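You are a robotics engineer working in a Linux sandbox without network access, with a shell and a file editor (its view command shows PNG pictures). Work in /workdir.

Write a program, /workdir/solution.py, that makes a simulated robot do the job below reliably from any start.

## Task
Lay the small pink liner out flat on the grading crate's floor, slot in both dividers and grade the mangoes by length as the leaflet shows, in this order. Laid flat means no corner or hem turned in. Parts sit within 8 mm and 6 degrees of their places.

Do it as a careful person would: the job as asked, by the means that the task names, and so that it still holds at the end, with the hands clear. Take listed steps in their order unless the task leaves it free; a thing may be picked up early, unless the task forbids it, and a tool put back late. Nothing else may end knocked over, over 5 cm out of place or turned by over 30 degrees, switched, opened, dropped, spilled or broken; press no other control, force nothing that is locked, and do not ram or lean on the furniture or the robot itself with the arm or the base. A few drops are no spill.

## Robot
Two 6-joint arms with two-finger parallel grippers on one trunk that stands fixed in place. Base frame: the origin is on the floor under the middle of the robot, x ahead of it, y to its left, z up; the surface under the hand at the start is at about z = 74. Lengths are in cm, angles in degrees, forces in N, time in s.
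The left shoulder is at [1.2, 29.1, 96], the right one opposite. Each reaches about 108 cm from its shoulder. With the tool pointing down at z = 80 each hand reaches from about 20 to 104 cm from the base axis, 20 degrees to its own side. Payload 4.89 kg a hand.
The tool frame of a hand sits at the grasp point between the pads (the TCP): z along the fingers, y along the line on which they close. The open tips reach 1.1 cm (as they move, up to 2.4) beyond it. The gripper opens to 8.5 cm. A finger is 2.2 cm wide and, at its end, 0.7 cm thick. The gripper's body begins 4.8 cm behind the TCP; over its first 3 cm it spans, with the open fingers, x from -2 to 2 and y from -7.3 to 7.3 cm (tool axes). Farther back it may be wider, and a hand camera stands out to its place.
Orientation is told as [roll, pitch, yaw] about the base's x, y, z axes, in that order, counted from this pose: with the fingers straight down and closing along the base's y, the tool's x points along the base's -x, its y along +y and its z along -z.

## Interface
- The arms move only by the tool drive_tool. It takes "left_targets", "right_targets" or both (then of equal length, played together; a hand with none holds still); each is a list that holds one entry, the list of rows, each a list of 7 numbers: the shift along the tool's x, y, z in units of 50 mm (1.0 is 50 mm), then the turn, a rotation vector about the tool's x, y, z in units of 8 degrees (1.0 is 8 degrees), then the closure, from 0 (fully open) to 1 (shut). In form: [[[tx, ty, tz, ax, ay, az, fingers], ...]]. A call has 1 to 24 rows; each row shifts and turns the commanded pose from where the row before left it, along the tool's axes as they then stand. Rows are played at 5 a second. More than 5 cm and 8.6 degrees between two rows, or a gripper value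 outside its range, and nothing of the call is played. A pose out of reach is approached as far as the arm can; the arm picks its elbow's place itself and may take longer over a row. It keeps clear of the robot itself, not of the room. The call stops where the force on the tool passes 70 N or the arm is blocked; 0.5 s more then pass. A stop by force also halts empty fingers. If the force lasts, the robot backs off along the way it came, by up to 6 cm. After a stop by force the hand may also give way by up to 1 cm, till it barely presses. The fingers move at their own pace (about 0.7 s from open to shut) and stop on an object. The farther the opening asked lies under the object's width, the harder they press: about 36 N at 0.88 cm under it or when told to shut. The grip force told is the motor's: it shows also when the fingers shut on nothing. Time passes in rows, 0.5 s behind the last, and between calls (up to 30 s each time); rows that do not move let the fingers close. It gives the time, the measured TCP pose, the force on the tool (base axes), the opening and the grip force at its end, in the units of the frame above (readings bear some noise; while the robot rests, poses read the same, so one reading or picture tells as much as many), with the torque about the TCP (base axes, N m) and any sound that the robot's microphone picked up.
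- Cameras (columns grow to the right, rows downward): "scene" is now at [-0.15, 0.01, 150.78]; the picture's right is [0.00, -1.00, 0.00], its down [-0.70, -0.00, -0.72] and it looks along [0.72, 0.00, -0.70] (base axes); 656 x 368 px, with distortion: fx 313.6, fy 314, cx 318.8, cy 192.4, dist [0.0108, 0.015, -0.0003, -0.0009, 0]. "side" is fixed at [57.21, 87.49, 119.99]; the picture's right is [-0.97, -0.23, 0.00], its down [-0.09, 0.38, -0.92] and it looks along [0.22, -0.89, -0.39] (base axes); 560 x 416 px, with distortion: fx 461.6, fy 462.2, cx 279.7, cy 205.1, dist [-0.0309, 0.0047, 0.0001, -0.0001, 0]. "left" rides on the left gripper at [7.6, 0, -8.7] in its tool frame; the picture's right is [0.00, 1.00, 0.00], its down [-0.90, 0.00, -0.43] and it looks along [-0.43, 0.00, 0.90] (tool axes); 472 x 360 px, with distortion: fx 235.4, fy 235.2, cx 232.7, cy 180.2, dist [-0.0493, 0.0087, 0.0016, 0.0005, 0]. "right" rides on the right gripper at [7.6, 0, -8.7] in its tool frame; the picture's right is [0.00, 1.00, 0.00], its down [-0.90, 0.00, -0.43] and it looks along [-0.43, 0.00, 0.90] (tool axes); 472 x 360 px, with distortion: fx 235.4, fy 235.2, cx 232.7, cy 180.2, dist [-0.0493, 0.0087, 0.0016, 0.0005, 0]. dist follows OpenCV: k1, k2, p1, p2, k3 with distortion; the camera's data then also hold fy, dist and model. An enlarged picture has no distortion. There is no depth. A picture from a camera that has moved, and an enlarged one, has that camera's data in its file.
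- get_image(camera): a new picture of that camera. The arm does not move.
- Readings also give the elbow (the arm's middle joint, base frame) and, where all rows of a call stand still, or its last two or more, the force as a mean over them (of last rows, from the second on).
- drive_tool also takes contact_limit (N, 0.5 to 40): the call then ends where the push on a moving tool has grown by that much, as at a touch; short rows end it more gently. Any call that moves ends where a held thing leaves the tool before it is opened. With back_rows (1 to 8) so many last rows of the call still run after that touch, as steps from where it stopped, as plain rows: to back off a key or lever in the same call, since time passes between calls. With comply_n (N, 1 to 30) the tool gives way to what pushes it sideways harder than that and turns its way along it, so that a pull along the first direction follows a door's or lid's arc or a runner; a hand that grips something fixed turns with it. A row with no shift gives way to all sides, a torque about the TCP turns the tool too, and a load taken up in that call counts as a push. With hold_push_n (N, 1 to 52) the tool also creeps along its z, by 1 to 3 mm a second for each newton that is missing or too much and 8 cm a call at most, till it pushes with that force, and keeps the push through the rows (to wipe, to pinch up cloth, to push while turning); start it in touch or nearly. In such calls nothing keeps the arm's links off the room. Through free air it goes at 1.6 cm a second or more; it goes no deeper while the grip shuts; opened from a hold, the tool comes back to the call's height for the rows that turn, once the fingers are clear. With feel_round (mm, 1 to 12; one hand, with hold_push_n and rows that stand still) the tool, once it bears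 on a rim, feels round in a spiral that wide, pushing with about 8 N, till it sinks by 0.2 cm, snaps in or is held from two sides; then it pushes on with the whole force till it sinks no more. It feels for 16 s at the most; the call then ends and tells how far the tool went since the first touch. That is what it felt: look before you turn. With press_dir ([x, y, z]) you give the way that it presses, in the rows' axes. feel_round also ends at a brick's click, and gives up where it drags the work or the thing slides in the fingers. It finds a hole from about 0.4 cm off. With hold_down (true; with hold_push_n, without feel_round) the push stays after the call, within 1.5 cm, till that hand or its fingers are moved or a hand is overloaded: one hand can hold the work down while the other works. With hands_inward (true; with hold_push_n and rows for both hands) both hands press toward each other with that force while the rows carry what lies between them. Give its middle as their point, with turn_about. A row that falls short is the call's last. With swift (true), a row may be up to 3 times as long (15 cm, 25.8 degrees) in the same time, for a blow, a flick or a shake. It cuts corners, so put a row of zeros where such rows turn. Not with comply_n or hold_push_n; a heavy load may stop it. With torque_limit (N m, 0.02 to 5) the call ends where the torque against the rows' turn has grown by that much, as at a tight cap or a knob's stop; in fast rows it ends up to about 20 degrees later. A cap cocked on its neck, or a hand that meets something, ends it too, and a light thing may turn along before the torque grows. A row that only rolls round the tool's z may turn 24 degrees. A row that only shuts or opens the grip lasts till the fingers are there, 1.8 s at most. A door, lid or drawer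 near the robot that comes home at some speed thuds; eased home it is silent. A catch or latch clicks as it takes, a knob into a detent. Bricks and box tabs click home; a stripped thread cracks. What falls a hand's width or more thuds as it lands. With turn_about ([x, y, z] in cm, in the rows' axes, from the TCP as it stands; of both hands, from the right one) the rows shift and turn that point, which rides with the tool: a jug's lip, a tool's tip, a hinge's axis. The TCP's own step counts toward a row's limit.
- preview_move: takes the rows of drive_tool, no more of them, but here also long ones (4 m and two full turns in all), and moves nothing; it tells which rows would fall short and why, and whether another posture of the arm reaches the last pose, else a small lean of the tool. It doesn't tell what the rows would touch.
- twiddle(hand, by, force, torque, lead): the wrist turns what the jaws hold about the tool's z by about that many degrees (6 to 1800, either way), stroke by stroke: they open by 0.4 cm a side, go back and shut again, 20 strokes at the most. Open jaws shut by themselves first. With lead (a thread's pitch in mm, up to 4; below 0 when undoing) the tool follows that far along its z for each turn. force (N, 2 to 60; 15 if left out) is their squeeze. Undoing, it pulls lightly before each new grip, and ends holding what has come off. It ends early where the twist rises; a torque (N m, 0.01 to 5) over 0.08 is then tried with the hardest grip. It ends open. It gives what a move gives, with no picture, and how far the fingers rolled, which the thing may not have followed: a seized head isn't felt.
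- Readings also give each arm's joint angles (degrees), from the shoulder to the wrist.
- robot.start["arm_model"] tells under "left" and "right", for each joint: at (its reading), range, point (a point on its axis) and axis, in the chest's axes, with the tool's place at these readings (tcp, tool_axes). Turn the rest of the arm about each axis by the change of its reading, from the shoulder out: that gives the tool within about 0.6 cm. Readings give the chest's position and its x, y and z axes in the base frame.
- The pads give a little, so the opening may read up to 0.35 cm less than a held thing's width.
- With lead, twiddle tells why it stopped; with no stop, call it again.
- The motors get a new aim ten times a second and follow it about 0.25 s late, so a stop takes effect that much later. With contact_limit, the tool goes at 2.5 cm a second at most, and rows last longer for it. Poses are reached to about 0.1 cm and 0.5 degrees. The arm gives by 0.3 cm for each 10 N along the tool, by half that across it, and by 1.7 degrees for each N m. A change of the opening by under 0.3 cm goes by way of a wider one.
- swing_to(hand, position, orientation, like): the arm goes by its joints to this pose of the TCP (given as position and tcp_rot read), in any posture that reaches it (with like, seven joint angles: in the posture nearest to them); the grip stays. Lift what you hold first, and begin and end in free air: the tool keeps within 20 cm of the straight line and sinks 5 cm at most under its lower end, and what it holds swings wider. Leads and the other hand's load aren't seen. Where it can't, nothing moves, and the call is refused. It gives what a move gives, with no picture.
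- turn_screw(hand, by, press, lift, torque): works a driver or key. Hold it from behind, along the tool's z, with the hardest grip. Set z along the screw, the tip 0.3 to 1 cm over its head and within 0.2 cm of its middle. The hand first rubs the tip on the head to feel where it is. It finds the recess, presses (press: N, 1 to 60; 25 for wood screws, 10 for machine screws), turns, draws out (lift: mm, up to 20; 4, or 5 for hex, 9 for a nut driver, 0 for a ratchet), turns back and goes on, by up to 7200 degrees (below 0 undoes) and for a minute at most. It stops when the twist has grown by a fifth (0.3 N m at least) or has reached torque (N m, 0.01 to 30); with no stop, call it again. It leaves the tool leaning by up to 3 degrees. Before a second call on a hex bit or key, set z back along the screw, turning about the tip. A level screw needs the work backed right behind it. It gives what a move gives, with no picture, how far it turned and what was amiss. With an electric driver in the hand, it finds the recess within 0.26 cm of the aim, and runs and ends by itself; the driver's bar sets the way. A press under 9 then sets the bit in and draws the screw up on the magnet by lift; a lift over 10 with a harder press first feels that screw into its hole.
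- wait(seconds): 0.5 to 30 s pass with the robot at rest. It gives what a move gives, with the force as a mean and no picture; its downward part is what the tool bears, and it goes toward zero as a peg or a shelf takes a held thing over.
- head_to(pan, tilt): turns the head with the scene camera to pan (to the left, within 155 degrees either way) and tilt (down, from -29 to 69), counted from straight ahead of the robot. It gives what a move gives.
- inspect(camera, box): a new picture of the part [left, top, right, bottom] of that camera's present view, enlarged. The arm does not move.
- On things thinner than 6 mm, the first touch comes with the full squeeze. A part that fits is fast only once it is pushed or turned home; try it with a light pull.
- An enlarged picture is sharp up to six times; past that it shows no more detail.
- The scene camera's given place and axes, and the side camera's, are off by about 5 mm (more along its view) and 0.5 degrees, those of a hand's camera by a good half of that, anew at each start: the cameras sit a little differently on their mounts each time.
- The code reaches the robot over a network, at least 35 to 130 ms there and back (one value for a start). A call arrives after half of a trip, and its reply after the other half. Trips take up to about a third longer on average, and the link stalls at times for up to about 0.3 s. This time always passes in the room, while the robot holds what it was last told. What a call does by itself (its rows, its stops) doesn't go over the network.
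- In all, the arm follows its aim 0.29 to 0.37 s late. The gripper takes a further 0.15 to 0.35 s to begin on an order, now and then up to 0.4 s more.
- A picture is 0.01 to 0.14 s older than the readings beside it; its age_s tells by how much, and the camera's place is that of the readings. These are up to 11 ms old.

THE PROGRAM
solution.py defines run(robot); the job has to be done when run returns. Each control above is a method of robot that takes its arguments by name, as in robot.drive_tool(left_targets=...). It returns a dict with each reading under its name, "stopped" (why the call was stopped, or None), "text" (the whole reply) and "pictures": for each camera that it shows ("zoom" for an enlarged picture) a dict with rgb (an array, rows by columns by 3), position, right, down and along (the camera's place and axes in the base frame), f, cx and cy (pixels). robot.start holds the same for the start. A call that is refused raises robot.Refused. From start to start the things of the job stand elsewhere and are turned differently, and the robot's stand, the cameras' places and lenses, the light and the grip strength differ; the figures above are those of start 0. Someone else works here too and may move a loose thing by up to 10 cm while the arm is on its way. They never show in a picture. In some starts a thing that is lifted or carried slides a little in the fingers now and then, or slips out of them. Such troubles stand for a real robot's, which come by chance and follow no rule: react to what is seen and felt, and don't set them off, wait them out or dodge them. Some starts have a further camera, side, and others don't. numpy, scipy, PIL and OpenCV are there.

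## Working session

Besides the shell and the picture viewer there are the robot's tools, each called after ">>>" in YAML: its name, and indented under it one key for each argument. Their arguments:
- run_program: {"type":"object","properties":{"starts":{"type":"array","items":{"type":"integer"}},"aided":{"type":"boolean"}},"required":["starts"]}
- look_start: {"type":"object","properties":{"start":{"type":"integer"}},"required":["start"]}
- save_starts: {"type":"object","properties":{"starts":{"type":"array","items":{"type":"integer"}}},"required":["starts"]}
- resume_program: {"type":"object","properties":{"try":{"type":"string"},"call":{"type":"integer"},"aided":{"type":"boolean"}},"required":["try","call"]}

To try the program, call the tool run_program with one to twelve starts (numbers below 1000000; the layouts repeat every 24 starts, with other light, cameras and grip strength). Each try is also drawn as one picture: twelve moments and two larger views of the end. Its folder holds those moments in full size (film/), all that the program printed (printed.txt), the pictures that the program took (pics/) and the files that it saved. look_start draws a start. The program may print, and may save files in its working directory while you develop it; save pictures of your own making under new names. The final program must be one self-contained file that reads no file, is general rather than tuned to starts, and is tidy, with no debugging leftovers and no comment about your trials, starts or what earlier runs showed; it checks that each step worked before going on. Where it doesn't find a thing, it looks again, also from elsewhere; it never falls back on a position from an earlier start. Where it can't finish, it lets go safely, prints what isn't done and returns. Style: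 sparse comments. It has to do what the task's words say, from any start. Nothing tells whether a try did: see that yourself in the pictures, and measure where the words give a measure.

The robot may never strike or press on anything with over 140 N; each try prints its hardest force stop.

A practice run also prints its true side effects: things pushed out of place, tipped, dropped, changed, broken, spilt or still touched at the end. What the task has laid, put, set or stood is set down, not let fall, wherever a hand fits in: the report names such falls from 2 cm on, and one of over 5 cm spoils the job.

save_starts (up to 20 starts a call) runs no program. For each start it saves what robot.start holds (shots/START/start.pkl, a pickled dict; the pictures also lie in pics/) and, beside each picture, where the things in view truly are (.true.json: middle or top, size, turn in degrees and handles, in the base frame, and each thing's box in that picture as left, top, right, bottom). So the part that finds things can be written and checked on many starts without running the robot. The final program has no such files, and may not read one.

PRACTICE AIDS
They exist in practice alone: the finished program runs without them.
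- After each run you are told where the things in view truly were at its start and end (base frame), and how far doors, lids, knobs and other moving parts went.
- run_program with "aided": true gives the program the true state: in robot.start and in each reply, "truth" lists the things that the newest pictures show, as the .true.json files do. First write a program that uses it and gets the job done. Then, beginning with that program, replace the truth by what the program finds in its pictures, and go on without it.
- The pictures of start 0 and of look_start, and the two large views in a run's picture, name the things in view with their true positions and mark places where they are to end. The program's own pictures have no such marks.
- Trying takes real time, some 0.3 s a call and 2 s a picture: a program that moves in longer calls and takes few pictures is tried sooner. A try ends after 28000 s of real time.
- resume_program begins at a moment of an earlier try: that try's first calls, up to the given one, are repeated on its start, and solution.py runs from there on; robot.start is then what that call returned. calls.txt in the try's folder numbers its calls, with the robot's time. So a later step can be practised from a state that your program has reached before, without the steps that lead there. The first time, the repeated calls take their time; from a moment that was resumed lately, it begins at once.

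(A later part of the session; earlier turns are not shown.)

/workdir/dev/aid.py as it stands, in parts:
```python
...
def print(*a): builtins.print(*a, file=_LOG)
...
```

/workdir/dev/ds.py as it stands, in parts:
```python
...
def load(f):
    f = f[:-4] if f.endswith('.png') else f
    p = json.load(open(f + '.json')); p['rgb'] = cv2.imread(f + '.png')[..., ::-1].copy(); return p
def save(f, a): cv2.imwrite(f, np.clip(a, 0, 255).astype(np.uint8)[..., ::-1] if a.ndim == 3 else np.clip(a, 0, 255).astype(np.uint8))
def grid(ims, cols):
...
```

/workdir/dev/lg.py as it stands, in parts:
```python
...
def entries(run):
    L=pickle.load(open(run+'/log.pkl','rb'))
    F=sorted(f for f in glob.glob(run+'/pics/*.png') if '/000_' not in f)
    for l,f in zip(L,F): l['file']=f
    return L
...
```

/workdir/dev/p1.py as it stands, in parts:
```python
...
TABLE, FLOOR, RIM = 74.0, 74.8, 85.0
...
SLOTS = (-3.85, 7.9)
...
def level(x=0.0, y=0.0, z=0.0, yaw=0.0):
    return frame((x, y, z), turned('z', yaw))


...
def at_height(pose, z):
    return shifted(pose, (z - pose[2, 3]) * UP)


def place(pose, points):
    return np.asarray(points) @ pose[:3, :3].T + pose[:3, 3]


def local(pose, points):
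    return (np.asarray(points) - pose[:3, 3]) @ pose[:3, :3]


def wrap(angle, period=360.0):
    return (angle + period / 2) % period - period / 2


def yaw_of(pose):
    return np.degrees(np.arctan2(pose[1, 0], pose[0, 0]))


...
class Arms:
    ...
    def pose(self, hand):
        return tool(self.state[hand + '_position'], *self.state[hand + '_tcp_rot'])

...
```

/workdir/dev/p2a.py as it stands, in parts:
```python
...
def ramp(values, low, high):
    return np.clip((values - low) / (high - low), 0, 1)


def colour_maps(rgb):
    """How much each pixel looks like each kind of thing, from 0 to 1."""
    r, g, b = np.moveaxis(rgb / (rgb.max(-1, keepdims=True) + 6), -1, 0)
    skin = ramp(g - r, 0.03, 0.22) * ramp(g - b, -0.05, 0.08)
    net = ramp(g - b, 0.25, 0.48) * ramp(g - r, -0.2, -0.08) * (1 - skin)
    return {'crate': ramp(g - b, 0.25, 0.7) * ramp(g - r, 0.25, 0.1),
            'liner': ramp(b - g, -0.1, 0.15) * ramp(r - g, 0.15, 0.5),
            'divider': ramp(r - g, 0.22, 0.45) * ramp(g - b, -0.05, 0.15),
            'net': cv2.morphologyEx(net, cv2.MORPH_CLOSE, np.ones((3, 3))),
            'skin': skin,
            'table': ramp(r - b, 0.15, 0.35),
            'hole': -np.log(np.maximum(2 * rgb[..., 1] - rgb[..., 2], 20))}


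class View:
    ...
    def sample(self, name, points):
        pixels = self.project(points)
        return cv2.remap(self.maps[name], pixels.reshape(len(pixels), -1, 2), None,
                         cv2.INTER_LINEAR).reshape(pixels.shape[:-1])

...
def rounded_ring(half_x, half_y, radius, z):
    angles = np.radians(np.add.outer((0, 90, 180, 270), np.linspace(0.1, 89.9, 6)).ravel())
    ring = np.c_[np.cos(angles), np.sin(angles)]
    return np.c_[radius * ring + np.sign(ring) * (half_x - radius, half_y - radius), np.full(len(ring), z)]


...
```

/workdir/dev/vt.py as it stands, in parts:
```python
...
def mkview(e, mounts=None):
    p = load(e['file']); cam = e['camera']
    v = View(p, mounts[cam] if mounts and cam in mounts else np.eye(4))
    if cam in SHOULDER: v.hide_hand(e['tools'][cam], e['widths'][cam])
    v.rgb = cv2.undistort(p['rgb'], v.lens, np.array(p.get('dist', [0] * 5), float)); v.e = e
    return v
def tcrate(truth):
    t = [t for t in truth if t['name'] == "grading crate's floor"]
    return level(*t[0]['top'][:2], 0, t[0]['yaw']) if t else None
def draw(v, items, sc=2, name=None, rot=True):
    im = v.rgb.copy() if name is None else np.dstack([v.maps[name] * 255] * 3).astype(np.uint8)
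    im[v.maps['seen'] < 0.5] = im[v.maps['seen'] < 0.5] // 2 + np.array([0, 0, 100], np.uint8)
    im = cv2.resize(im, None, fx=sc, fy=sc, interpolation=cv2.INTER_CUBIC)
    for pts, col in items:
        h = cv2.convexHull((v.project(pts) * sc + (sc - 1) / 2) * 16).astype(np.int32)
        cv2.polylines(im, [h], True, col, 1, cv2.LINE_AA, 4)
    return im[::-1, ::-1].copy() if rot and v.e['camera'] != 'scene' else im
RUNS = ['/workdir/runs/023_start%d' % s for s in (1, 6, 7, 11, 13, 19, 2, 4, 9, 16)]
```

```bash
cd /workdir; cat dev/p3.py; cat dev/aid.py
```

```text
# ---------------------------------------------------------------- the job

class Job:
    def __init__(self, robot):
        self.arms = Arms(robot)
        self.eyes = Eyes(robot, self.arms)
        self.crate = None
        self.dividers = []
        self.mangoes = []
        self.spots = []

    def obstacles(self, without=None):
        return Obstacles(self.crate, [d for d in self.dividers if d is not without],
                         [m for m in self.mangoes if m is not without])

    def use(self, hand):
        self.arms.rest('left' if hand == 'right' else 'right')

    def look(self, hand, target, distance, yaws=(0,), tag=''):
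        self.use(hand)
        if not self.arms.travel(hand, view_pose(hand, np.asarray(target, float), distance, yaws), FULL_OPENING):
            raise Trouble('the arm was held up on its way to look')
        return self.eyes.picture(hand, tag)

    def across(self):
        """Hand yaws that lay the crate's length across the picture, the handier one first."""
        yaw = wrap(yaw_of(self.crate) + 90, 180)
        return (yaw,) if abs(yaw) < 60 else (yaw, yaw + 180)

    # ---- crate

    def find_crate(self):
        for hand in SHOULDER:
            self.arms.rest(hand)
        self.crate = self.eyes.rough_crate()
        middle = place(self.crate, (0, 0, FLOOR))
        yaw = self.across()[0]
        views = [('left', self.look('left', middle, distance, (yaw + turn,), 'cal'))
                 for distance, turn in ((36, 0), (26, -70))]
        views += [('right', self.look('right', middle, distance, (yaw + turn,), 'cal'))
                  for distance, turn in ((26, -70), (26, 70), (38, 0))]
        self.crate = self.eyes.calibrate(views, self.crate)

    def check_crate(self):
        picture = self.look('right', place(self.crate, (0, 0, FLOOR)), 40, self.across(), 'crate')
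        self.crate = self.eyes.crate(picture, self.crate)
        return picture

    # ---- liner

    def slide(self, hand, sheet, goal, surface):
        """Press on the middle of the sheet with both fingertips and slide it to the goal."""
        turn = wrap(yaw_of(goal) - yaw_of(sheet), 180)
        yaw = wrap(yaw_of(sheet), 90)
        above = tool((*sheet[:2, 3], surface + 3), yaw=yaw)
        self.arms.travel(hand, above, FULL_OPENING)
        self.arms.touch(hand, at_height(above, surface), 2)
        end = tool((*goal[:2, 3], self.arms.pose(hand)[2, 3]), yaw=yaw + turn)
        self.arms.move(hand, (None, None, 2), (end, None, 4), (None, None, 2), step=1.0, turn=3, hold_push_n=3)
        self.arms.move(hand, shifted(self.arms.pose(hand), 4 * UP), step=1.5)

    def lay_liner(self):
        arms = self.arms
        sheet = self.eyes.rough_liner()
        picture = self.look('left', place(sheet, (-8, 0, 0)), 36, tag='liner')
        sheet = self.eyes.liner(picture, sheet)
        edge = self.eyes.table_edge(picture, sheet)
        self.slide('left', sheet, edge @ level(LINER[0] / 2 - 6.0), TABLE)
        picture = self.look('left', place(edge, (3, 0, 0)), 34, tag='slid')
        sheet = self.eyes.liner(picture, sheet)
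        hem = at_height(sheet @ level(-LINER[0] / 2), 0)

        def jaws(x, z, tilt=47):
            return hem @ tool((x, 0, z), -tilt, 0, 90)

        arms.travel('left', jaws(2, TABLE + 14, 20), 7.0)
        arms.move('left', jaws(0.2, TABLE + 6), jaws(0.2, TABLE + 1))
        arms.move('left', jaws(4, TABLE + 1), step=1.0)
        arms.move('left', *[(jaws(4 - 2.3 * k, TABLE + 1 + 1.6 * k), 7 * (1 - k)) for k in np.linspace(0.1, 1, 10)],
                  (None, 0, 3))
        self.eyes.picture('left', 'scooped')
        arms.move('left', jaws(4, TABLE + 12), jaws(10, TABLE + 24, 40), jaws(16, TABLE + 44, 35), step=2.0)
        lane = at_height(self.crate, FLOOR)
        if lane[:2, 0] @ (1, -1) < 0:
            lane = lane @ level(yaw=180)

        def over(x, z, tilt, y=0.0):
            return lane @ tool((x, y, z), -tilt, 0, 90)

        arms.move('left', over(-9, 43, 37, -1), (None, None, 3), step=2.0, turn=4)
        self.eyes.picture('left', 'hang')
        arms.move('left', over(-4, 35.5, 37, -1), over(0, 30.5, 37, -1), over(-8, 28, 40, -1), over(-14, 24, 44, -0.5),
                  over(-15.5, 19, 50), over(-11.8, 12.8, 55), step=1.2)
        arms.move('left', (over(-11.8, 12.8, 48), 2.5, 3), (over(-11.8, 12.8, 30), 6.0, 4),
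                  (over(-12.2, 13, 0), FULL_OPENING), (None, None, 2), over(-12.2, 18, 0), step=1.0, turn=4)
        for _ in range(3):
            picture = self.check_crate()
            goal = at_height(self.crate, FLOOR)
            sheet = self.eyes.liner(picture, goal)
            off, askew = apart(sheet, goal, 180)
            if off < 0.3 and askew < 1:
                break
            self.slide('right', sheet, goal, FLOOR)

    # ---- dividers

    def slot(self, index):
        return self.crate @ level(SLOTS[index], 0, SEATED, 90)

    def divider_grasp(self, hand, source, goal):
        grasps, costs = divider_grasps()
        obstacles = self.obstacles(source)
        top = CLEAR + 4.5
        taking = clearances(hand, source @ grasps, 2.4, obstacles, top)
        options = []
        for end in (goal, goal @ level(yaw=180)):
            gaps = np.minimum(taking, clearances(hand, end @ grasps, 2.4, obstacles, top))
            wrist = np.abs(arm_state(hand, source @ grasps)[2]) + np.abs(arm_state(hand, end @ grasps)[2])
            scores = np.where(gaps > 0.1, np.minimum(gaps, 0.4) - costs - 0.0005 * wrist, -np.inf)
            options.append((scores.max(), grasps[scores.argmax()], end))
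        score, grasp, end = max(options, key=lambda option: option[0])
        return (grasp, end) if np.isfinite(score) else None

    def move_divider(self, hand, index, slot):
        arms = self.arms
        self.use(hand)
        source = self.dividers[index]
        grasp, goal = self.divider_grasp(hand, source, self.slot(slot))
        arms.travel(hand, shifted(source @ grasp, 6 * UP), 2.4)
        source = self.eyes.divider(self.eyes.picture(hand, 'divnear'), source)
        arms.move(hand, shifted(source @ grasp, 3 * UP), step=2)
        arms.touch(hand, source @ grasp, 5, step=1.0)
        print('divider grip', arms.grip(hand, 0))
        high = RIM + DIVIDER[2] / 2 + 2
        arms.move(hand, at_height(source, high) @ grasp, step=1.5)
        arms.travel(hand, at_height(goal, high) @ grasp, step=3)
        self.eyes.picture(hand, 'divheld')
        other = 'left' if hand == 'right' else 'right'
        facing = goal[:3, 1] * np.sign(goal[:2, 1] @ (SHOULDER[other] - goal[:3, 3])[:2])
        if abs(facing[1]) > 0.7:
            yaw = np.degrees(np.arctan2(-facing[1], -facing[0]))
            spy = tool(at_height(goal, high + 6)[:3, 3] + 27 * facing + (-6, 0, 0), 0, -45, yaw)
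            if reachable(other, spy):
                arms.travel(other, spy)
                self.eyes.picture(other, 'divside')
        self.eyes.picture('scene', 'divscene')
        left = arms.touch(hand, shifted(goal, -0.4 * UP) @ grasp, 6)
        print('divider left', left, arms.state[hand + '_force'])
        arms.grip(hand, 2.4)
        arms.move(hand, shifted(arms.pose(hand), 8 * UP), step=2)
        self.dividers[index] = self.eyes.divider(self.eyes.picture(hand, 'divin'), goal)

    def slot_dividers(self):
        rough = self.eyes.rough_dividers()
        picture = self.look('left', rough, 36, tag='holder')
        self.dividers = self.eyes.dividers(picture)
        order = sorted((0, 1), key=lambda k: -arm_state('left', self.slot(k) @ tool((0, 0, 0)))[0])
        far, near = order
        self.check_crate()
        if self.divider_grasp('left', self.dividers[0], self.slot(far)):
            self.move_divider('left', 0, far)
        else:
            self.move_divider('left', 0, near)
            self.check_crate()
            self.move_divider('right', 0, far)
        self.check_crate()
        self.move_divider('left', 1, near)
        self.check_crate()

    # ---- mangoes

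    def berth(self, grade, y):
        return self.crate @ level(grade.bay, y, FLOOR + grade.middle + 0.05)

    def in_crate(self, pose):
        x, y, _ = local(self.crate, pose[:3, 3])
        return abs(x) < 18.4 and abs(y) < 12.7

    def opening(self, grade, pose):
        return grade.width + (0.5 if self.in_crate(pose) else 1.0)

    def free_spots(self, mango):
        """A few poses on the table with room for the mango to be set down and taken anew."""
        grade, others = mango.grade, self.obstacles(mango)
        spine = np.outer(np.linspace(-0.5, 0.5, 5), (grade.length - grade.width, 0, 0))
        found = []
        for turn in (0, 90, -90):
            poses = [level(*spot, TABLE + grade.middle, yaw_of(mango.pose) + turn) for spot in self.spots]
            gaps = [others.distance(at_height(pose, TABLE + 4)[:3, 3] + spine @ pose[:3, :3].T).min() for pose in poses]
            ranked = sorted(zip(gaps, poses), key=lambda pair: -pair[0])
            found += [pose for gap, pose in ranked[:2] if gap > grade.width / 2 + 0.6]
        return found

    def route(self, mango, row):
        """Value and first hop (hand, grasp, goal) of the best way to bring a mango to its row."""
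        grade, others = mango.grade, self.obstacles(mango)
        grasps, costs = mango_grasps(grade)
        known = {}

        def gaps(hand, pose):
            if (hand, id(pose)) not in known:
                known[hand, id(pose)] = clearances(hand, pose @ grasps, self.opening(grade, pose),
                                                   others.around(pose), CLEAR)
            return known[hand, id(pose)]

        def hop(source, goal):
            options = []
            for hand in ('right', 'left'):
                gap = np.minimum(gaps(hand, source), gaps(hand, goal))
                wrist = np.abs(arm_state(hand, source @ grasps)[2]) + np.abs(arm_state(hand, goal @ grasps)[2])
                value = np.where(gap > 0.05, np.minimum(gap, 0.5) - 0.75 - costs - 0.0002 * wrist, -np.inf)
                options.append((value.max() - 0.05 * (hand == 'left'), (hand, grasps[value.argmax()], goal)))
            return max(options, key=lambda option: option[0])

        def chain(*poses):
            hops = [hop(a, b) for a, b in zip(poses, poses[1:])]
            return sum(value for value, _ in hops), hops[0][1]

        goal = self.berth(grade, row)
        stage = self.berth(grade, 0.55 * row)
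        routes = [chain(mango.pose, goal)]
        if abs(row) > 1 and apart(mango.pose, stage)[0] > 1.5:
            routes.append(chain(mango.pose, stage, goal))
        if max(value for value, _ in routes) < -0.8:
            for spot in self.free_spots(mango):
                routes += [chain(mango.pose, spot, goal), chain(mango.pose, spot, stage, goal)]
        return max(routes, key=lambda route: route[0])

    def carry_mango(self, mango, hand, grasp, goal):
        arms, grade = self.arms, mango.grade
        self.use(hand)
        taking = mango.pose @ grasp
        outward = way_out(taking)
        arms.travel(hand, shifted(taking, 9 * outward), self.opening(grade, mango.pose))
        self.eyes.picture(hand, 'near')
        left = arms.touch(hand, taking, 4, step=1.0)
        width = arms.grip(hand, grade.width - 0.8)
        print(' take', round(left, 2), width, arms.state[hand + '_gripper_force'], arms.state[hand + '_force'])
        putting = goal @ grasp
        if self.in_crate(mango.pose) and apart(mango.pose, goal)[0] < 5:
            arms.move(hand, shifted(taking, UP), shifted(putting, UP), step=1.0)
        else:
            arms.move(hand, shifted(taking, 3 * UP), step=1.5)
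            arms.travel(hand, at_height(putting, CLEAR), step=3)
        self.eyes.picture(hand, 'held')
        left = arms.touch(hand, shifted(putting, -0.3 * UP), 2.5)
        print(' put', round(left, 2), arms.width(hand), arms.state[hand + '_force'])
        arms.grip(hand, self.opening(grade, goal))
        here = arms.pose(hand)
        arms.move(hand, shifted(here, 5 * way_out(here)), step=1.5)
        mango.pose = goal

    def look_into_bay(self, grade):
        yaw = yaw_of(self.crate)
        picture = self.look('right', self.berth(grade, 0)[:3, 3], 28, (yaw, yaw + 180), 'bay')
        self.crate = self.eyes.crate(picture, self.crate)
        self.eyes.mangoes(picture, self)

    def survey(self):
        for target in self.eyes.rough_mangoes():
            self.eyes.mangoes(self.look('right', target, 36, tag='survey'), self)
        self.spots = [m.pose[:2, 3] for m in self.mangoes if reachable('right', tool((*m.pose[:2, 3], CLEAR)))]

    def sits(self, mango, row, shift=0.4, turn=3.5):
        off, askew = apart(mango.pose, self.berth(mango.grade, row))
        return off < shift and askew < turn

    def fill_bay(self, grade):
        for _ in range(9):
            own = [m for m in self.mangoes if m.grade is grade]
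            rows = [row for row in ROWS if not any(self.sits(m, row) for m in own)]
            loose = [m for m in own if not any(self.sits(m, row) for row in ROWS)]
            if not rows:
                return
            inside = [m for m in loose if self.in_crate(m.pose)]
            if inside:
                mango = inside[0]
                pairs = [(mango, min(rows, key=lambda row: apart(mango.pose, self.berth(grade, row))[0]))]
            else:
                pairs = list(product(loose, [row for row in rows if abs(row) > 1] or rows))
            (value, (hand, grasp, goal)), mango = max(((self.route(m, row), m) for m, row in pairs),
                                                      key=lambda option: option[0][0])
            print(grade.name, mango.pose[:2, 3].round(1), round(value, 2), hand, Rotation.from_matrix(grasp[:3, :3] @ DOWN).as_euler('yxz', degrees=True).round(), '->', local(self.crate, goal[:3, 3]).round(1))
            if not np.isfinite(value):
                raise Trouble(f'no way to bring a {grade.name} mango to its place')
            if not self.in_crate(mango.pose):
                self.eyes.mangoes(self.look('right', mango.pose[:3, 3], 24, (wrap(yaw_of(mango.pose), 180),), 'mango'), self)
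            self.carry_mango(mango, hand, grasp, goal)
            if self.in_crate(goal):
                self.look_into_bay(grade)
            else:
                self.eyes.mangoes(self.look('right', mango.pose[:3, 3], 24, tag='mango'), self)
            print(' now', local(self.crate, mango.pose[:3, 3]).round(2), round(wrap(yaw_of(mango.pose) - yaw_of(self.crate)), 1), self.eyes.tilt(mango), 'crate', self.crate[:2, 3].round(2))

    def grade_mangoes(self):
        self.survey()
        for grade in GRADES:
            self.fill_bay(grade)


def run(robot):
    job = Job(robot)
    try:
        job.find_crate()
        job.lay_liner()
        job.slot_dividers()
        job.grade_mangoes()
        job.check_crate()
    except Trouble as trouble:
        print('Not done:', trouble)
    finally:
        job.eyes.dump()
    for hand in SHOULDER:
        job.arms.rest(hand)


import pickle, builtins
_LOG = open('log.txt', 'w', buffering=1) if __name__ != 'solution' else None
def print(*a): builtins.print(*a, file=_LOG)
class Eyes:
    def __init__(self, robot, arms):
        self.robot, self.arms, self.log = robot, arms, []
        self.truth = robot.start['truth']
    def picture(self, camera, tag='', box=None):
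        r = self.robot.inspect(camera=camera, box=box) if box else self.robot.get_image(camera=camera)
        p = dict(r['pictures']['zoom' if box else camera]); p['truth'] = r['truth']
        self.log.append(dict(tag=tag, camera=camera, truth=r['truth'], tools={h: self.arms.pose(h) for h in SHOULDER}, widths={h: self.arms.width(h) for h in SHOULDER}, position=p['position']))
        return p
    def dump(self):
        pickle.dump(self.log, open('log.pkl', 'wb'))
    def named(self, p, name): return [t for t in p['truth'] if name in t['name'] and 'centre' in t]
    def rough_crate(self):
        self.scene = self.picture('scene', 'scene')
        p = self.scene
        P = np.array([t['centre'] for t in p['truth'] if 'centre' in t and 'leaflet' not in t['name']]) - p['position']
        uv = np.c_[P @ p['right'], P @ p['down']] / (P @ p['along'])[:, None] * p['f'] + (p['cx'], p['cy'])
        self.picture('scene', 'zoom', [int(v) for v in (*np.maximum(uv.min(0) - 55, 0), *np.minimum(uv.max(0) + 55, (655, 367)))])
        return self.crate(self.scene, None)
    def crate(self, p, prior):
        t = [t for t in p['truth'] if t['name'] == "grading crate's floor"]
        return level(*t[0]['top'][:2], 0, t[0]['yaw']) if t else prior
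    def calibrate(self, views, prior): return self.crate(views[-1][1], prior)
    def rough_liner(self): return self.liner(self.scene, level(z=TABLE))
    def liner(self, p, prior):
        K = np.array(self.named(p, 'liner')[0]['own_corners']); d = K[1] + K[2] - K[0] - K[3]
        print('liner', K.tolist(), self.named(p, 'liner')[0]['top_z'], self.named(p, 'liner')[0]['lies_open'])
        return level(*K.mean(0)[:2], prior[2, 3], np.degrees(np.arctan2(d[1], d[0])))
    def table_edge(self, p, sheet): return level(59 if sheet[0, 3] < 82.5 else 64, sheet[1, 3], TABLE)
    def liner_tip(self, p, pose):
        K = np.array(self.named(p, 'liner')[0]['own_corners']); return (K[1] + K[2]) / 2
    def rough_dividers(self): return np.mean([t['centre'] for t in self.named(self.scene, 'crate divider')], 0)
    def dividers(self, p): return [level(*t['centre'], t['yaw']) for t in self.named(p, 'crate divider')]
    def divider(self, p, prior):
        d = min(self.dividers(p), key=lambda d: apart(d, prior)[0])
        print('divider', d[:3, 3], yaw_of(d))
        return d if apart(d, prior)[1] < 90 else d @ level(yaw=180)
    def rough_mangoes(self):
        P = np.array([t['centre'] for t in self.named(self.scene, 'mango')]); lo, hi = P.min(0), P.max(0)
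        return [np.array([x, (lo[1] + hi[1]) / 2, 76.3]) for x in (lo[0] + 5, (lo[0] + hi[0]) / 2 + 3, hi[0] - 1)]
    def mangoes(self, p, job):
        for t in self.named(p, 'mango'):
            g = [g for g in GRADES if t['name'].startswith(g.name)][0]; T = level(*t['centre'], t['yaw'])
            m = [m for m in job.mangoes if m.grade is g and apart(m.pose, T)[0] < 3.5]
            if not m: m = [Mango(g, T)]; job.mangoes += m
            m[0].pose = T; m[0].tilt = t['tilt']
    def tilt(self, m): return m.tilt
```

```bash
cd /workdir; cat dev/vt.py dev/ds.py dev/lg.py dev/tr.py dev/mont.py dev/t_cal.py; cat dev/e3.py | head -80; ls runs
```

```text
import sys, time; sys.path.insert(0,'/workdir/dev')
from ds import *
import glob, os
src = open('/workdir/dev/p1.py').read() + ''.join(open(f).read() for f in sorted(glob.glob('/workdir/dev/p2[a-z].py')))
exec(compile(src, 'src', 'exec'))
def mkview(e, mounts=None):
    p = load(e['file']); cam = e['camera']
    v = View(p, mounts[cam] if mounts and cam in mounts else np.eye(4))
    if cam in SHOULDER: v.hide_hand(e['tools'][cam], e['widths'][cam])
    v.rgb = cv2.undistort(p['rgb'], v.lens, np.array(p.get('dist', [0] * 5), float)); v.e = e
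    return v
def tcrate(truth):
    t = [t for t in truth if t['name'] == "grading crate's floor"]
    return level(*t[0]['top'][:2], 0, t[0]['yaw']) if t else None
def draw(v, items, sc=2, name=None, rot=True):
    im = v.rgb.copy() if name is None else np.dstack([v.maps[name] * 255] * 3).astype(np.uint8)
    im[v.maps['seen'] < 0.5] = im[v.maps['seen'] < 0.5] // 2 + np.array([0, 0, 100], np.uint8)
    im = cv2.resize(im, None, fx=sc, fy=sc, interpolation=cv2.INTER_CUBIC)
    for pts, col in items:
        h = cv2.convexHull((v.project(pts) * sc + (sc - 1) / 2) * 16).astype(np.int32)
        cv2.polylines(im, [h], True, col, 1, cv2.LINE_AA, 4)
    return im[::-1, ::-1].copy() if rot and v.e['camera'] != 'scene' else im
RUNS = ['/workdir/runs/023_start%d' % s for s in (1, 6, 7, 11, 13, 19, 2, 4, 9, 16)]
import sys, json, glob, pickle, numpy as np, cv2
sys.path.insert(0, '/workdir/dev')
from tr import start_truth
from lg import entries
def load(f):
    f = f[:-4] if f.endswith('.png') else f
    p = json.load(open(f + '.json')); p['rgb'] = cv2.imread(f + '.png')[..., ::-1].copy(); return p
def save(f, a): cv2.imwrite(f, np.clip(a, 0, 255).astype(np.uint8)[..., ::-1] if a.ndim == 3 else np.clip(a, 0, 255).astype(np.uint8))
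def grid(ims, cols):
    h = max(i.shape[0] for i in ims); w = max(i.shape[1] for i in ims)
    W = np.zeros((h * ((len(ims) + cols - 1) // cols), w * cols, 3), np.uint8)
    for k, i in enumerate(ims):
        i = np.clip(i, 0, 255).astype(np.uint8)
        if i.ndim == 2: i = np.dstack([i] * 3)
        W[k // cols * h:k // cols * h + i.shape[0], k % cols * w:k % cols * w + i.shape[1]] = i
    return W
import pickle,glob,json,cv2,numpy as np
def entries(run):
    L=pickle.load(open(run+'/log.pkl','rb'))
    F=sorted(f for f in glob.glob(run+'/pics/*.png') if '/000_' not in f)
    for l,f in zip(L,F): l['file']=f
    return L
def pic(l):
    p=json.load(open(l['file'][:-4]+'.json')); p['rgb']=cv2.imread(l['file'])[...,::-1].copy(); return p
import json,glob
def start_truth(s):
    d={}
    for f in sorted(glob.glob(f'/workdir/shots/{s}/pics/000_*.true.json')):
        t=json.load(open(f))
        t=t if isinstance(t,list) else t.get('things',t)
        for o in t:
            if 'centre' not in o: continue
            L=d.setdefault(o['name'],[])
            if not any(abs(o['centre'][0]-q['centre'][0])+abs(o['centre'][1]-q['centre'][1])<0.5 for q in L): L.append(o)
    return d
import sys
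from PIL import Image, ImageDraw
# usage: mont.py out cols scale files... (suffix :r to rotate by 180)
out,cols,sc=sys.argv[1],int(sys.argv[2]),float(sys.argv[3])
ims=[]
for f in sys.argv[4:]:
    r=f.endswith(':r'); f=f[:-2] if r else f
    im=Image.open(f).convert('RGB')
    if r: im=im.rotate(180)
    im=im.resize((int(im.width*sc),int(im.height*sc)),Image.LANCZOS)
    ImageDraw.Draw(im).text((3,3),'/'.join(f.split('/')[-3:]),fill='red')
    ims.append(im)
w=max(i.width for i in ims);h=max(i.height for i in ims)
W=Image.new('RGB',(w*cols,h*((len(ims)+cols-1)//cols)))
for k,i in enumerate(ims): W.paste(i,((k%cols)*w,(k//cols)*h))
W.save(out)
import sys; sys.path.insert(0,'dev')
from vt import *
M=pickle.load(open('dev/mounts.pkl','rb'))
for r in (sys.argv[1:] or RUNS):
    E=[e for e in entries(r) if e['tag']=='cal']
    if not E: continue
    V=[(e['camera'],mkview(e)) for e in E]; C=tcrate(E[0]['truth'])
    t=time.time(); pose,m,n,res,x=calibrate(V,C@level(0.7,-0.7,0,1.5)); M[os.path.basename(r)]=m
    print(r[-7:],'%.1fs'%(time.time()-t),local(C,pose[:3,3]).round(2)[:2],round(yaw_of(pose)-yaw_of(C),2),n,res.round(2),x[3:9].round(2),x[9:].round(2))
pickle.dump(M,open('dev/mounts.pkl','wb'))

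def run(robot):
    job = Job(robot); arms = job.arms; eyes = job.eyes
    P = builtins.print
    arms.asked['left'] = 0
    def show(tag):
        p = eyes.picture('scene')
        l = eyes.named(p, 'liner')[0]; K = np.array(l['own_corners'])
        d = [t for t in eyes.named(p, 'crate divider') if t['centre'][1] < 0][0]
        P(tag, 'liner', K.mean(0).round(2), l['top_z'], 'div', d['centre'], d['tilt'], d['yaw'], 'tool', arms.pose('left')[:3, 3].round(2), arms.state['left_force'])
        return d
    d = show('start')
    T = shifted(arms.pose('left'), (79.55 - d['centre'][2]) * UP)
    for z in (3, 0.25):
        arms.move('left', shifted(T, z * UP), step=0.5)
        show(z)
    arms.grip('left', 2.4); show('open')
    arms.move('left', shifted(arms.pose('left'), 8 * UP), step=2); show('up')
    robot.wait(seconds=20); show('later')
003_start0
004_start0
005_start0
006_start0
007_start0
007_start10
007_start15
007_start18
008_start0
008_start10
008_start12
008_start15
008_start18
008_start20
008_start21
008_start22
008_start23
008_start3
009_start0
009_start10
009_start15
009_start18
009_start20
009_start21
010_start0
010_start10
010_start15
010_start18
011_start0
011_start10
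011_start15
011_start18
011_start20
011_start23
012_start0
012_start20
012_start23
013_start0
013_start20
013_start23
014_start0
014_start20
014_start23
015_start0
015_start10
015_start15
015_start18
015_start20
015_start23
016_start0
016_start13
016_start16
016_start4
017_start0
017_start13
017_start16
017_start4
018_start0
019_start0
019_start16
019_start4
020_start0
020_start13
020_start16
020_start6
020_start7
020_start9
021_start0
021_start13
021_start16
021_start6
021_start7
021_start9
022_start0
022_start13
022_start16
022_start6
022_start7
022_start9
023_start1
023_start11
023_start13
023_start16
023_start19
023_start2
023_start4
023_start6
023_start7
023_start9
024_start0
024_start10
024_start18
024_start20
025_start0
025_start10
025_start20
026_start13
027_start6
028_start6
029_start6
```

View /workdir/start0/pics/000_scene.png

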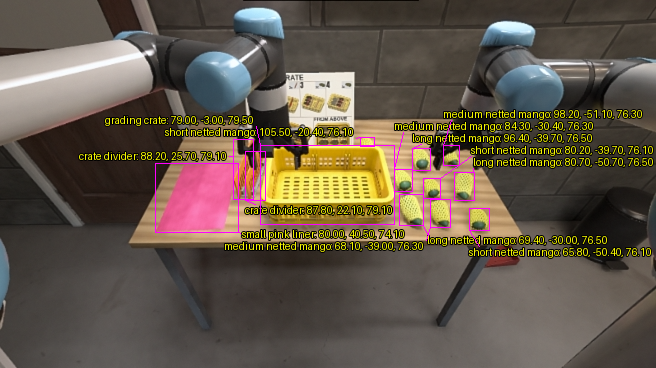

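```bash
cd /workdir; cat dev/t_shape.py dev/t_crate.py; python3 - <<'E'
import sys; sys.path.insert(0,'dev')
from vt import *
from collections import Counter
for r in sorted(glob.glob('runs/02[3-5]*')+glob.glob('runs/018*')):
    if os.path.exists(r+'/log.pkl'):
        print(r, dict(Counter(e['tag'] for e in entries(r))))
E
```

```text
import sys; sys.path.insert(0,'dev')
from vt import *
M=pickle.load(open('dev/mounts.pkl','rb'))
D=[]
for r in RUNS[:6]:
    for e in entries(r):
        if e['tag'] not in('mango','survey','bay'): continue
        v=mkview(e,M[os.path.basename(r)])
        for t in e['truth']:
            if 'mango' not in t['name'] or 'centre' not in t: continue
            g=[g for g in GRADES if t['name'].startswith(g.name)][0]
            if t['tilt']!=(16 if g.name=='short' else 6): continue
            T=level(*t['centre'],t['yaw']); d=v.eye-T[:3,3]
            if np.hypot(*d[:2])<0.45*d[2] and v.sample('seen',place(T,box(g.length,g.width))).min()>0.9: D.append((v,g,T,e['tag']))
print(len(D),[sum(d[1] is g for d in D) for g in GRADES])
# rows: x, y, half width (fractions)
NET=np.array([(-.42,-.03,.27),(-.3,0,.41),(-.1,.02,.5),(.12,.02,.52),(.3,0.01,.49),(.375,0,.44)])
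TIP=np.array([(-.5,-.12,.06),(-.47,-.1,.14),(-.425,-.08,.2)])
CAP=np.array([(.385,-.03,.36),(.45,-.04,.26),(.5,-.06,.08)])
A=np.linspace(0,2*np.pi,16,endpoint=False)
def rings(R,g,ex):
    x,y,r=R.T[...,None]; c,s=r*np.cos(A),r*np.sin(A)
    P=np.stack([x+0.035*c-0.14*x*s,y+c,0.05+s],-1).reshape(-1,3)*(g.length,g.width,g.height)
    return P
def unpack(x): return x[:18].reshape(-1,3),x[18:27].reshape(-1,3),x[27:36].reshape(-1,3),x[36:]
x=x0=np.r_[NET.ravel(),TIP.ravel(),CAP.ravel(),0]
for it in range(4):
    obs={}
    P=unpack(x)
    for v,g,T,tag in D:
        for k,(name,n) in enumerate((('net',48),('skin',12),('skin',16))):
            sp,ou=v.outline(place(T,rings(P[k],g,P[3])),n); of,st,se=v.edges(name,sp,ou,0.6)
            ok=(st>0.45)&se; N=(ou@T[:3,:3])[ok]
            obs.setdefault((g,k),[]).append(np.c_[N,(local(T,sp)[ok]*N).sum(1)+of[ok]])
    obs={k:np.vstack(o) for k,o in obs.items()}
    def res(x):
        P=unpack(x); return {k:(o[:,:3]@rings(P[k[1]],k[0],P[3]).T).max(1)-o[:,3] for k,o in obs.items()}
    r=least_squares(lambda x:np.r_[np.concatenate(list(res(x).values())),(x-x0)*60],x,loss='soft_l1',f_scale=0.1,diff_step=None); x=r.x
    print(it,np.median(np.abs(r.fun)).round(3))
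for p in unpack(x): print(p.round(3).tolist())
for (g,k),e in res(x).items():
    o=obs[g,k]; sol=np.linalg.lstsq(np.c_[o[:,:2],np.ones(len(o))],e,rcond=None)[0]
    print(g.name,k,len(e),np.median(np.abs(e)).round(3),sol.round(2))
import sys; sys.path.insert(0,'dev')
from vt import *
M=pickle.load(open('dev/mounts.pkl','rb'))
S={}; O=[]
for r in (sys.argv[1:] or RUNS[:6]):
    for e in entries(r):
        if e['tag'] not in('crate','bay','cal'): continue
        v=mkview(e,M[os.path.basename(r)]); C=tcrate(e['truth'])
        if C is None: continue
        f=fit(v,CRATE_SHAPE,C@level(.4,-.4,0,1),1.5)
        S.setdefault((r[-2:],e['tag']),[]).append([*local(C,f.pose[:3,3])[:2],wrap(yaw_of(f.pose)-yaw_of(C)),f.support,f.in_sight])
        sp,ou=v.outline(place(C,CRATE_SHAPE[0][1]),120); of,st,se=v.edges('crate',sp,ou,0.8); k=(st>0.5)&se
        O.append(np.c_[local(C,sp),ou@C[:3,:3],of,np.full(120,int(r.split('start')[-1]))][k])
for k,a in S.items(): a=np.array(a); print(k,len(a),'mean',a.mean(0).round(2),'max',np.abs(a[:,:3]).max(0).round(2),'minsup',a[:,3].min().round(2))
O=np.vstack(O)
for nm,sel in (('end',np.abs(O[:,1])<9),('long',np.abs(O[:,0])<15),('corner',(np.abs(O[:,1])>11)&(np.abs(O[:,0])>17))):
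    for lo,hi in ((-1,-.1),(-.1,.15),(.15,.35),(.35,.5),(.5,.65),(.65,1)):
        k=sel&(O[:,5]>lo)&(O[:,5]<=hi)
        if k.sum()>10: print(nm,lo,hi,k.sum(),np.percentile(O[k,6],(10,50,90)).round(2))
for nm,sel in (('+x',(np.abs(O[:,1])<9)&(O[:,0]>0)),('-x',(np.abs(O[:,1])<9)&(O[:,0]<0)),('+y',(np.abs(O[:,0])<15)&(O[:,1]>0)),('-y',(np.abs(O[:,0])<15)&(O[:,1]<0)),
   *[('c%d%d'%(a,b),(a*O[:,0]>17)&(b*O[:,1]>11)) for a in (1,-1) for b in (1,-1)]):
    print(nm,[(int(s),int((sel&(O[:,7]==s)).sum()),float(np.median(O[sel&(O[:,7]==s),6]).round(2))) for s in np.unique(O[:,7]) if (sel&(O[:,7]==s)).sum()>3])
runs/018_start0 {'scene': 1, 'zoom': 1, 'cal': 5, 'liner': 1, 'slid': 1, 'scooped': 1, 'hang': 1, 'crate': 7, 'holder': 1, 'divnear': 2, 'divheld': 2, 'divside': 2, 'divscene': 2, 'divin': 2, 'survey': 3, 'mango': 11, 'near': 12, 'held': 12, 'bay': 11}
runs/023_start1 {'scene': 1, 'zoom': 1, 'cal': 5, 'liner': 1, 'slid': 1, 'scooped': 1, 'hang': 1, 'crate': 6, 'holder': 1, 'divnear': 2, 'divheld': 2, 'divside': 2, 'divscene': 2, 'divin': 2, 'survey': 3, 'mango': 15, 'near': 13, 'held': 13, 'bay': 10}
runs/023_start11 {'scene': 1, 'zoom': 1, 'cal': 5, 'liner': 1, 'slid': 1, 'scooped': 1, 'hang': 1, 'crate': 5, 'holder': 1, 'divnear': 2, 'divheld': 2, 'divside': 2, 'divscene': 2, 'divin': 2, 'survey': 3, 'mango': 2, 'near': 2, 'held': 2, 'bay': 1}
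runs/023_start13 {'scene': 1, 'zoom': 1, 'cal': 5, 'liner': 1, 'slid': 1, 'scooped': 1, 'hang': 1, 'crate': 6, 'holder': 1, 'divnear': 3, 'divheld': 3, 'divscene': 3, 'divin': 3, 'survey': 3, 'mango': 8, 'near': 10, 'held': 10, 'bay': 9}
runs/023_start16 {'scene': 1, 'zoom': 1, 'cal': 2}
runs/023_start19 {'scene': 1, 'zoom': 1, 'cal': 5, 'liner': 1, 'slid': 1, 'scooped': 1, 'hang': 1, 'crate': 5, 'holder': 1, 'divnear': 2, 'divheld': 2, 'divside': 2, 'divscene': 2, 'divin': 2, 'survey': 3, 'mango': 3, 'near': 3, 'held': 3, 'bay': 3}
runs/023_start2 {'scene': 1, 'zoom': 1, 'cal': 3}
runs/023_start4 {'scene': 1, 'zoom': 1, 'cal': 3}
runs/023_start6 {'scene': 1, 'zoom': 1, 'cal': 5, 'liner': 1, 'slid': 1, 'scooped': 1, 'hang': 1, 'crate': 5, 'holder': 1, 'divnear': 2, 'divheld': 2, 'divside': 2, 'divscene': 2, 'divin': 2, 'survey': 3, 'mango': 12, 'near': 13, 'held': 13, 'bay': 11}
runs/023_start7 {'scene': 1, 'zoom': 1, 'cal': 5, 'liner': 1, 'slid': 1, 'scooped': 1, 'hang': 1, 'crate': 5, 'holder': 1, 'divnear': 2, 'divheld': 2, 'divside': 2, 'divscene': 2, 'divin': 2, 'survey': 3, 'mango': 5, 'near': 5, 'held': 5, 'bay': 4}
runs/023_start9 {'scene': 1, 'zoom': 1, 'cal': 3}
```

```bash
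cd /workdir; python3 - <<'E'
import sys; sys.path.insert(0,'dev')
from vt import *
M=pickle.load(open('dev/mounts.pkl','rb'))
ims=[]
for r in RUNS[:6]:
    for tag in ('liner','slid'):
        e=[e for e in entries(r) if e['tag']==tag][0]
        v=mkview(e,M[os.path.basename(r)])
        ims.append(cv2.resize(np.hstack([draw(v,[],1),draw(v,[],1,'table')]),None,fx=0.6,fy=0.6,interpolation=cv2.INTER_AREA))
save('dev/m.png',grid(ims,2))
E
```

```text
(no output)
```

View /workdir/dev/m.png

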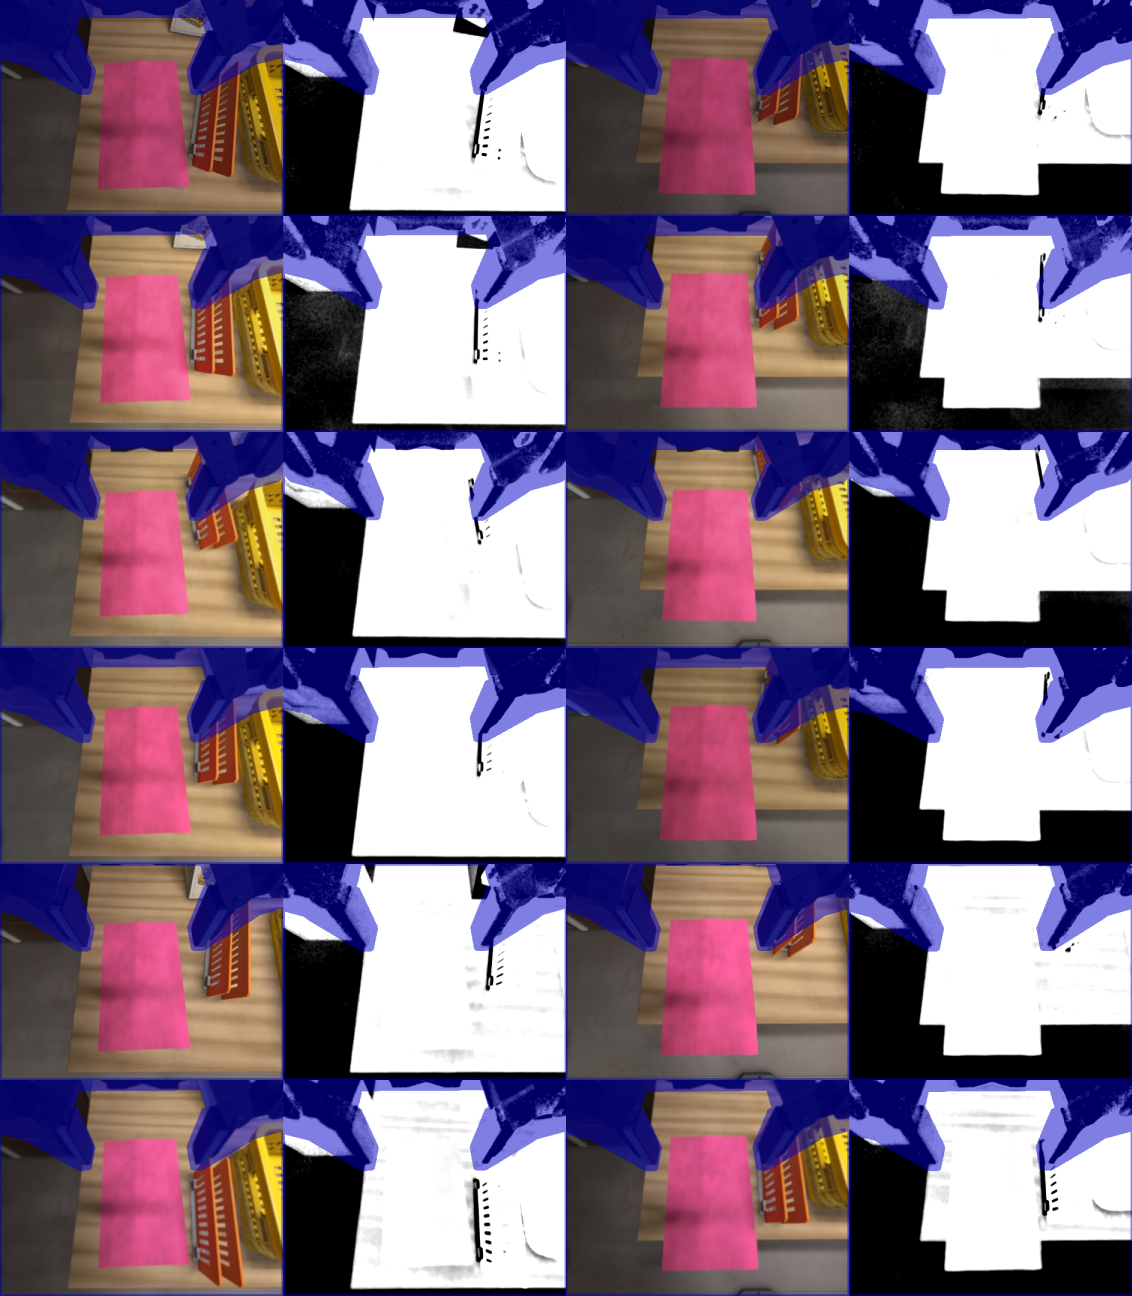

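```bash
cd /workdir; python3 - <<'E'
s=open('dev/p2a.py').read()
s=s.replace("""'liner': ramp(b - g, -0.1, 0.15) * ramp(r - g, 0.15, 0.5),""","""'liner': ramp(r - g, 0.2, 0.55) * ramp(b, 0.15, 0.35) * ramp(b - g, -0.4, -0.2),""")
open('dev/p2a.py','w').write(s)
E
cat > dev/t_lin.py <<'E'
import sys; sys.path.insert(0,'dev')
from vt import *
M=pickle.load(open('dev/mounts.pkl','rb'))
def table_edge(view, sheet):
    x, y = np.meshgrid(sheet[0, 3] + np.arange(-36, 0, 0.1), sheet[1, 3] + np.linspace(-18, 12, 31))
    points = np.stack([x, y, np.full_like(x, TABLE)], -1)
    step = np.r_[-np.ones(6), 0, np.ones(6)][None] / 6
    seen = cv2.erode(view.sample('seen', points), np.ones((1, 15))) > 0.99
    rise = cv2.filter2D(view.sample('table', points) * (1 - 0 * view.sample('liner', points)), -1, step) * seen
    clear = rise.max(1) > 0.4
    xs, ys = x[0, rise.argmax(1)][clear], y[clear, 0] - sheet[1, 3]
    near = np.abs(xs - np.median(xs)) < 1
    slope, offset = np.polyfit(ys[near], xs[near], 1)
    return level(offset, sheet[1, 3], TABLE, -np.degrees(np.arctan(slope))), near.sum()
def ribs(view, crate):
    points = place(crate, [[(slot + d, y, 82.3) for d in np.linspace(-1, 1, 11)] for slot, y in product(SLOTS, (-11.6, 11.6))])
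    return view.sample('hole', points).std(1), view.sample('seen', points).min(1)>0.99
for r in RUNS+['/workdir/runs/018_start0']:
    m=M.get(os.path.basename(r)); out=[]
    for e in entries(r):
        if e['tag'] in('liner','slid'):
            v=mkview(e,m); K=np.array([t for t in e['truth'] if 'liner' in t['name']][0]['own_corners'])
            try:
                p,n=table_edge(v,level(*K.mean(0)[:2],TABLE)); print(r[-7:],e['tag'],p[0,3].round(2),yaw_of(p).round(1),n)
            except Exception as x: print('none')
        if e['tag']=='cal':
            v=mkview(e,m); C=tcrate(e['truth']); (a,s1),(b,s2)=ribs(v,C),ribs(v,C@level(yaw=180)); 
            out.append((a[s1].mean().round(3) if s1.any() else 0,b[s2].mean().round(3) if s2.any() else 0))
    print(r[-7:],'ribs',np.array(out).tolist())
E
python3 dev/t_lin.py
```

```text
_start1 liner 59.07 0.5 28
_start1 slid 52.7 -0.3 21
_start1 ribs [[0.2070000022649765, 0.04699999839067459], [0.2370000034570694, 0.0989999994635582], [0.2240000069141388, 0.07400000095367432], [0.20499999821186066, 0.08100000023841858], [0.1469999998807907, 0.07199999690055847]]
_start6 liner 64.02 0.1 30
_start6 slid 57.83 0.2 21
_start6 ribs [[0.164000004529953, 0.04100000113248825], [0.23000000417232513, 0.0689999982714653], [0.210999995470047, 0.03099999949336052], [0.21899999678134918, 0.08799999952316284], [0.14900000393390656, 0.04399999976158142]]
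_start7 liner 59.01 -0.0 31
_start7 slid 52.45 -0.1 21
_start7 ribs [[0.1720000058412552, 0.05700000002980232], [0.20600000023841858, 0.07599999755620956], [0.22599999606609344, 0.02800000086426735], [0.19900000095367432, 0.027000000700354576], [0.1899999976158142, 0.12600000202655792]]
start11 liner 63.92 -0.0 31
start11 slid 57.74 0.1 21
start11 ribs [[0.19099999964237213, 0.039000000804662704], [0.24300000071525574, 0.03999999910593033], [0.22599999606609344, 0.05400000140070915], [0.24300000071525574, 0.12600000202655792], [0.16300000250339508, 0.05999999865889549]]
start13 liner 59.2 0.4 31
start13 slid 52.97 0.0 21
start13 ribs [[0.1469999998807907, 0.17299999296665192], [0.20999999344348907, 0.13099999725818634], [0.2919999957084656, 0.06199999898672104], [0.23800000548362732, 0.029999999329447746], [0.18700000643730164, 0.11299999803304672]]
start19 liner 59.04 0.3 30
start19 slid 52.93 0.7 21
start19 ribs [[0.18400000035762787, 0.04699999839067459], [0.22699999809265137, 0.0729999989271164], [0.2460000067949295, 0.03799999877810478], [0.2460000067949295, 0.057999998331069946], [0.18400000035762787, 0.08100000023841858]]
_start2 ribs [[0.14800000190734863, 0.0560000017285347], [0.2199999988079071, 0.10400000214576721], [0.2150000035762787, 0.06199999898672104]]
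_start4 ribs [[0.15299999713897705, 0.050999999046325684], [0.22300000488758087, 0.07800000160932541], [0.23199999332427979, 0.041999999433755875]]
_start9 ribs [[0.1720000058412552, 0.061000000685453415], [0.23100000619888306, 0.1120000034570694], [0.23100000619888306, 0.0560000017285347]]
start16 ribs [[0.18000000715255737, 0.10100000351667404], [0.20100000500679016, 0.04600000008940697]]
_start0 liner 58.75 0.2 31
_start0 slid 52.29 -0.1 21
_start0 ribs [[0.16699999570846558, 0.03200000151991844], [0.2540000081062317, 0.12999999523162842], [0.23600000143051147, 0.0560000017285347], [0.3149999976158142, 0.11800000071525574], [0.16099999845027924, 0.054999999701976776]]
```

```bash
cd /workdir; cat > dev/t_lin2.py <<'E'
import sys; sys.path.insert(0,'dev')
from vt import *
M=pickle.load(open('dev/mounts.pkl','rb'))
ims=[]
for r in (sys.argv[1:] or RUNS[:6]+['/workdir/runs/018_start0']):
    m=M.get(os.path.basename(r)); out=[]
    for e in entries(r):
        if e['tag']=='holder': break
        if e['tag']=='crate':
            v=mkview(e,m); t=[t for t in e['truth'] if 'liner' in t['name']][0]; K=np.array(t['own_corners']); C=tcrate(e['truth'])
            d=K[1]+K[2]-K[0]-K[3]; T=level(*K.mean(0)[:2],FLOOR,np.degrees(np.arctan2(d[1],d[0])))
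            f=fit(v,LINER_SHAPE,at_height(C,FLOOR+.05),3)
            ring=rounded_ring(15.7,9.7,0.01,0)[::6]; band=np.vstack([np.linspace(a,b,30) for a,b in zip(ring,np.roll(ring,-1,0))])
            P=place(f.pose,band); c=v.sample('liner',P); s=v.sample('seen',P)
            print(r[-7:],local(T,f.pose[:3,3])[:2].round(2),round(wrap(yaw_of(f.pose)-yaw_of(T),180),1),'sup',f.support.round(2),'seen',f.in_sight.round(2),'bare',((c<0.4)&(s>.99)).sum(),'unseen',(s<.99).sum(),'Kz',K[:,2].round(1),t['top_z'],t['lies_open'])
            ims.append(np.hstack([draw(v,[(P,(0,255,0))],1),draw(v,[(P,(0,255,0))],1,'liner')]))
save('dev/m.png',cv2.resize(grid(ims,2),None,fx=0.6,fy=0.6,interpolation=cv2.INTER_AREA))
E
python3 dev/t_lin2.py
```

```text
_start1 [-0.15  0.07] -0.3 sup 0.79 seen 1.0 bare 0 unseen 0 Kz [74.8 74.8 74.8 75.6] 75.8 1.0
_start1 [-0.22  0.08] -0.2 sup 0.8 seen 1.0 bare 0 unseen 0 Kz [74.8 74.8 74.8 75.6] 75.9 1.0
_start6 [-0.06  0.06] -0.4 sup 0.74 seen 1.0 bare 0 unseen 0 Kz [74.8 74.8 74.8 74.8] 75.4 1.0
_start6 [-0.07  0.14] -0.1 sup 0.7 seen 1.0 bare 3 unseen 0 Kz [74.8 74.8 74.8 74.8] 75.3 1.0
_start7 [0.01 0.29] -0.7 sup 0.69 seen 1.0 bare 0 unseen 0 Kz [74.8 74.8 75.6 75. ] 76.4 1.0
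_start7 [0.01 0.28] -0.8 sup 0.67 seen 1.0 bare 0 unseen 0 Kz [74.8 74.8 76.4 77.1] 77.1 1.0
start11 [-0.06  0.01] -0.2 sup 0.8 seen 1.0 bare 0 unseen 0 Kz [74.8 74.8 74.8 75.8] 76.6 1.0
start11 [-0.    0.02] -0.4 sup 0.8 seen 1.0 bare 0 unseen 0 Kz [74.8 74.8 74.8 76. ] 76.5 1.0
start13 [-0.16  0.05] -0.3 sup 0.8 seen 1.0 bare 0 unseen 0 Kz [74.8 74.8 74.8 76.4] 76.5 1.0
start13 [-0.09  0.02] -0.6 sup 0.8 seen 1.0 bare 0 unseen 0 Kz [74.8 74.8 74.8 76.4] 76.5 1.0
start19 [-0.07  0.14] -0.2 sup 0.78 seen 1.0 bare 0 unseen 0 Kz [74.8 74.8 74.8 76.5] 76.7 1.0
start19 [-0.01  0.13] -0.1 sup 0.76 seen 1.0 bare 0 unseen 0 Kz [74.8 74.8 74.8 76.4] 76.8 1.0
_start0 [ 6.5  -0.44] 1.6 sup 0.22 seen 1.0 bare 44 unseen 0 Kz [85.3 74.8 74.9 86.6] 88.7 0.9
_start0 [-0.99  2.08] -2.3 sup 0.22 seen 1.0 bare 45 unseen 0 Kz [75.4 79.7 84.4 80.7] 84.4 0.66
_start0 [-0.75  1.58] 2.7 sup 0.32 seen 1.0 bare 54 unseen 0 Kz [75.4 79.8 84.5 81.2] 84.5 0.65
```

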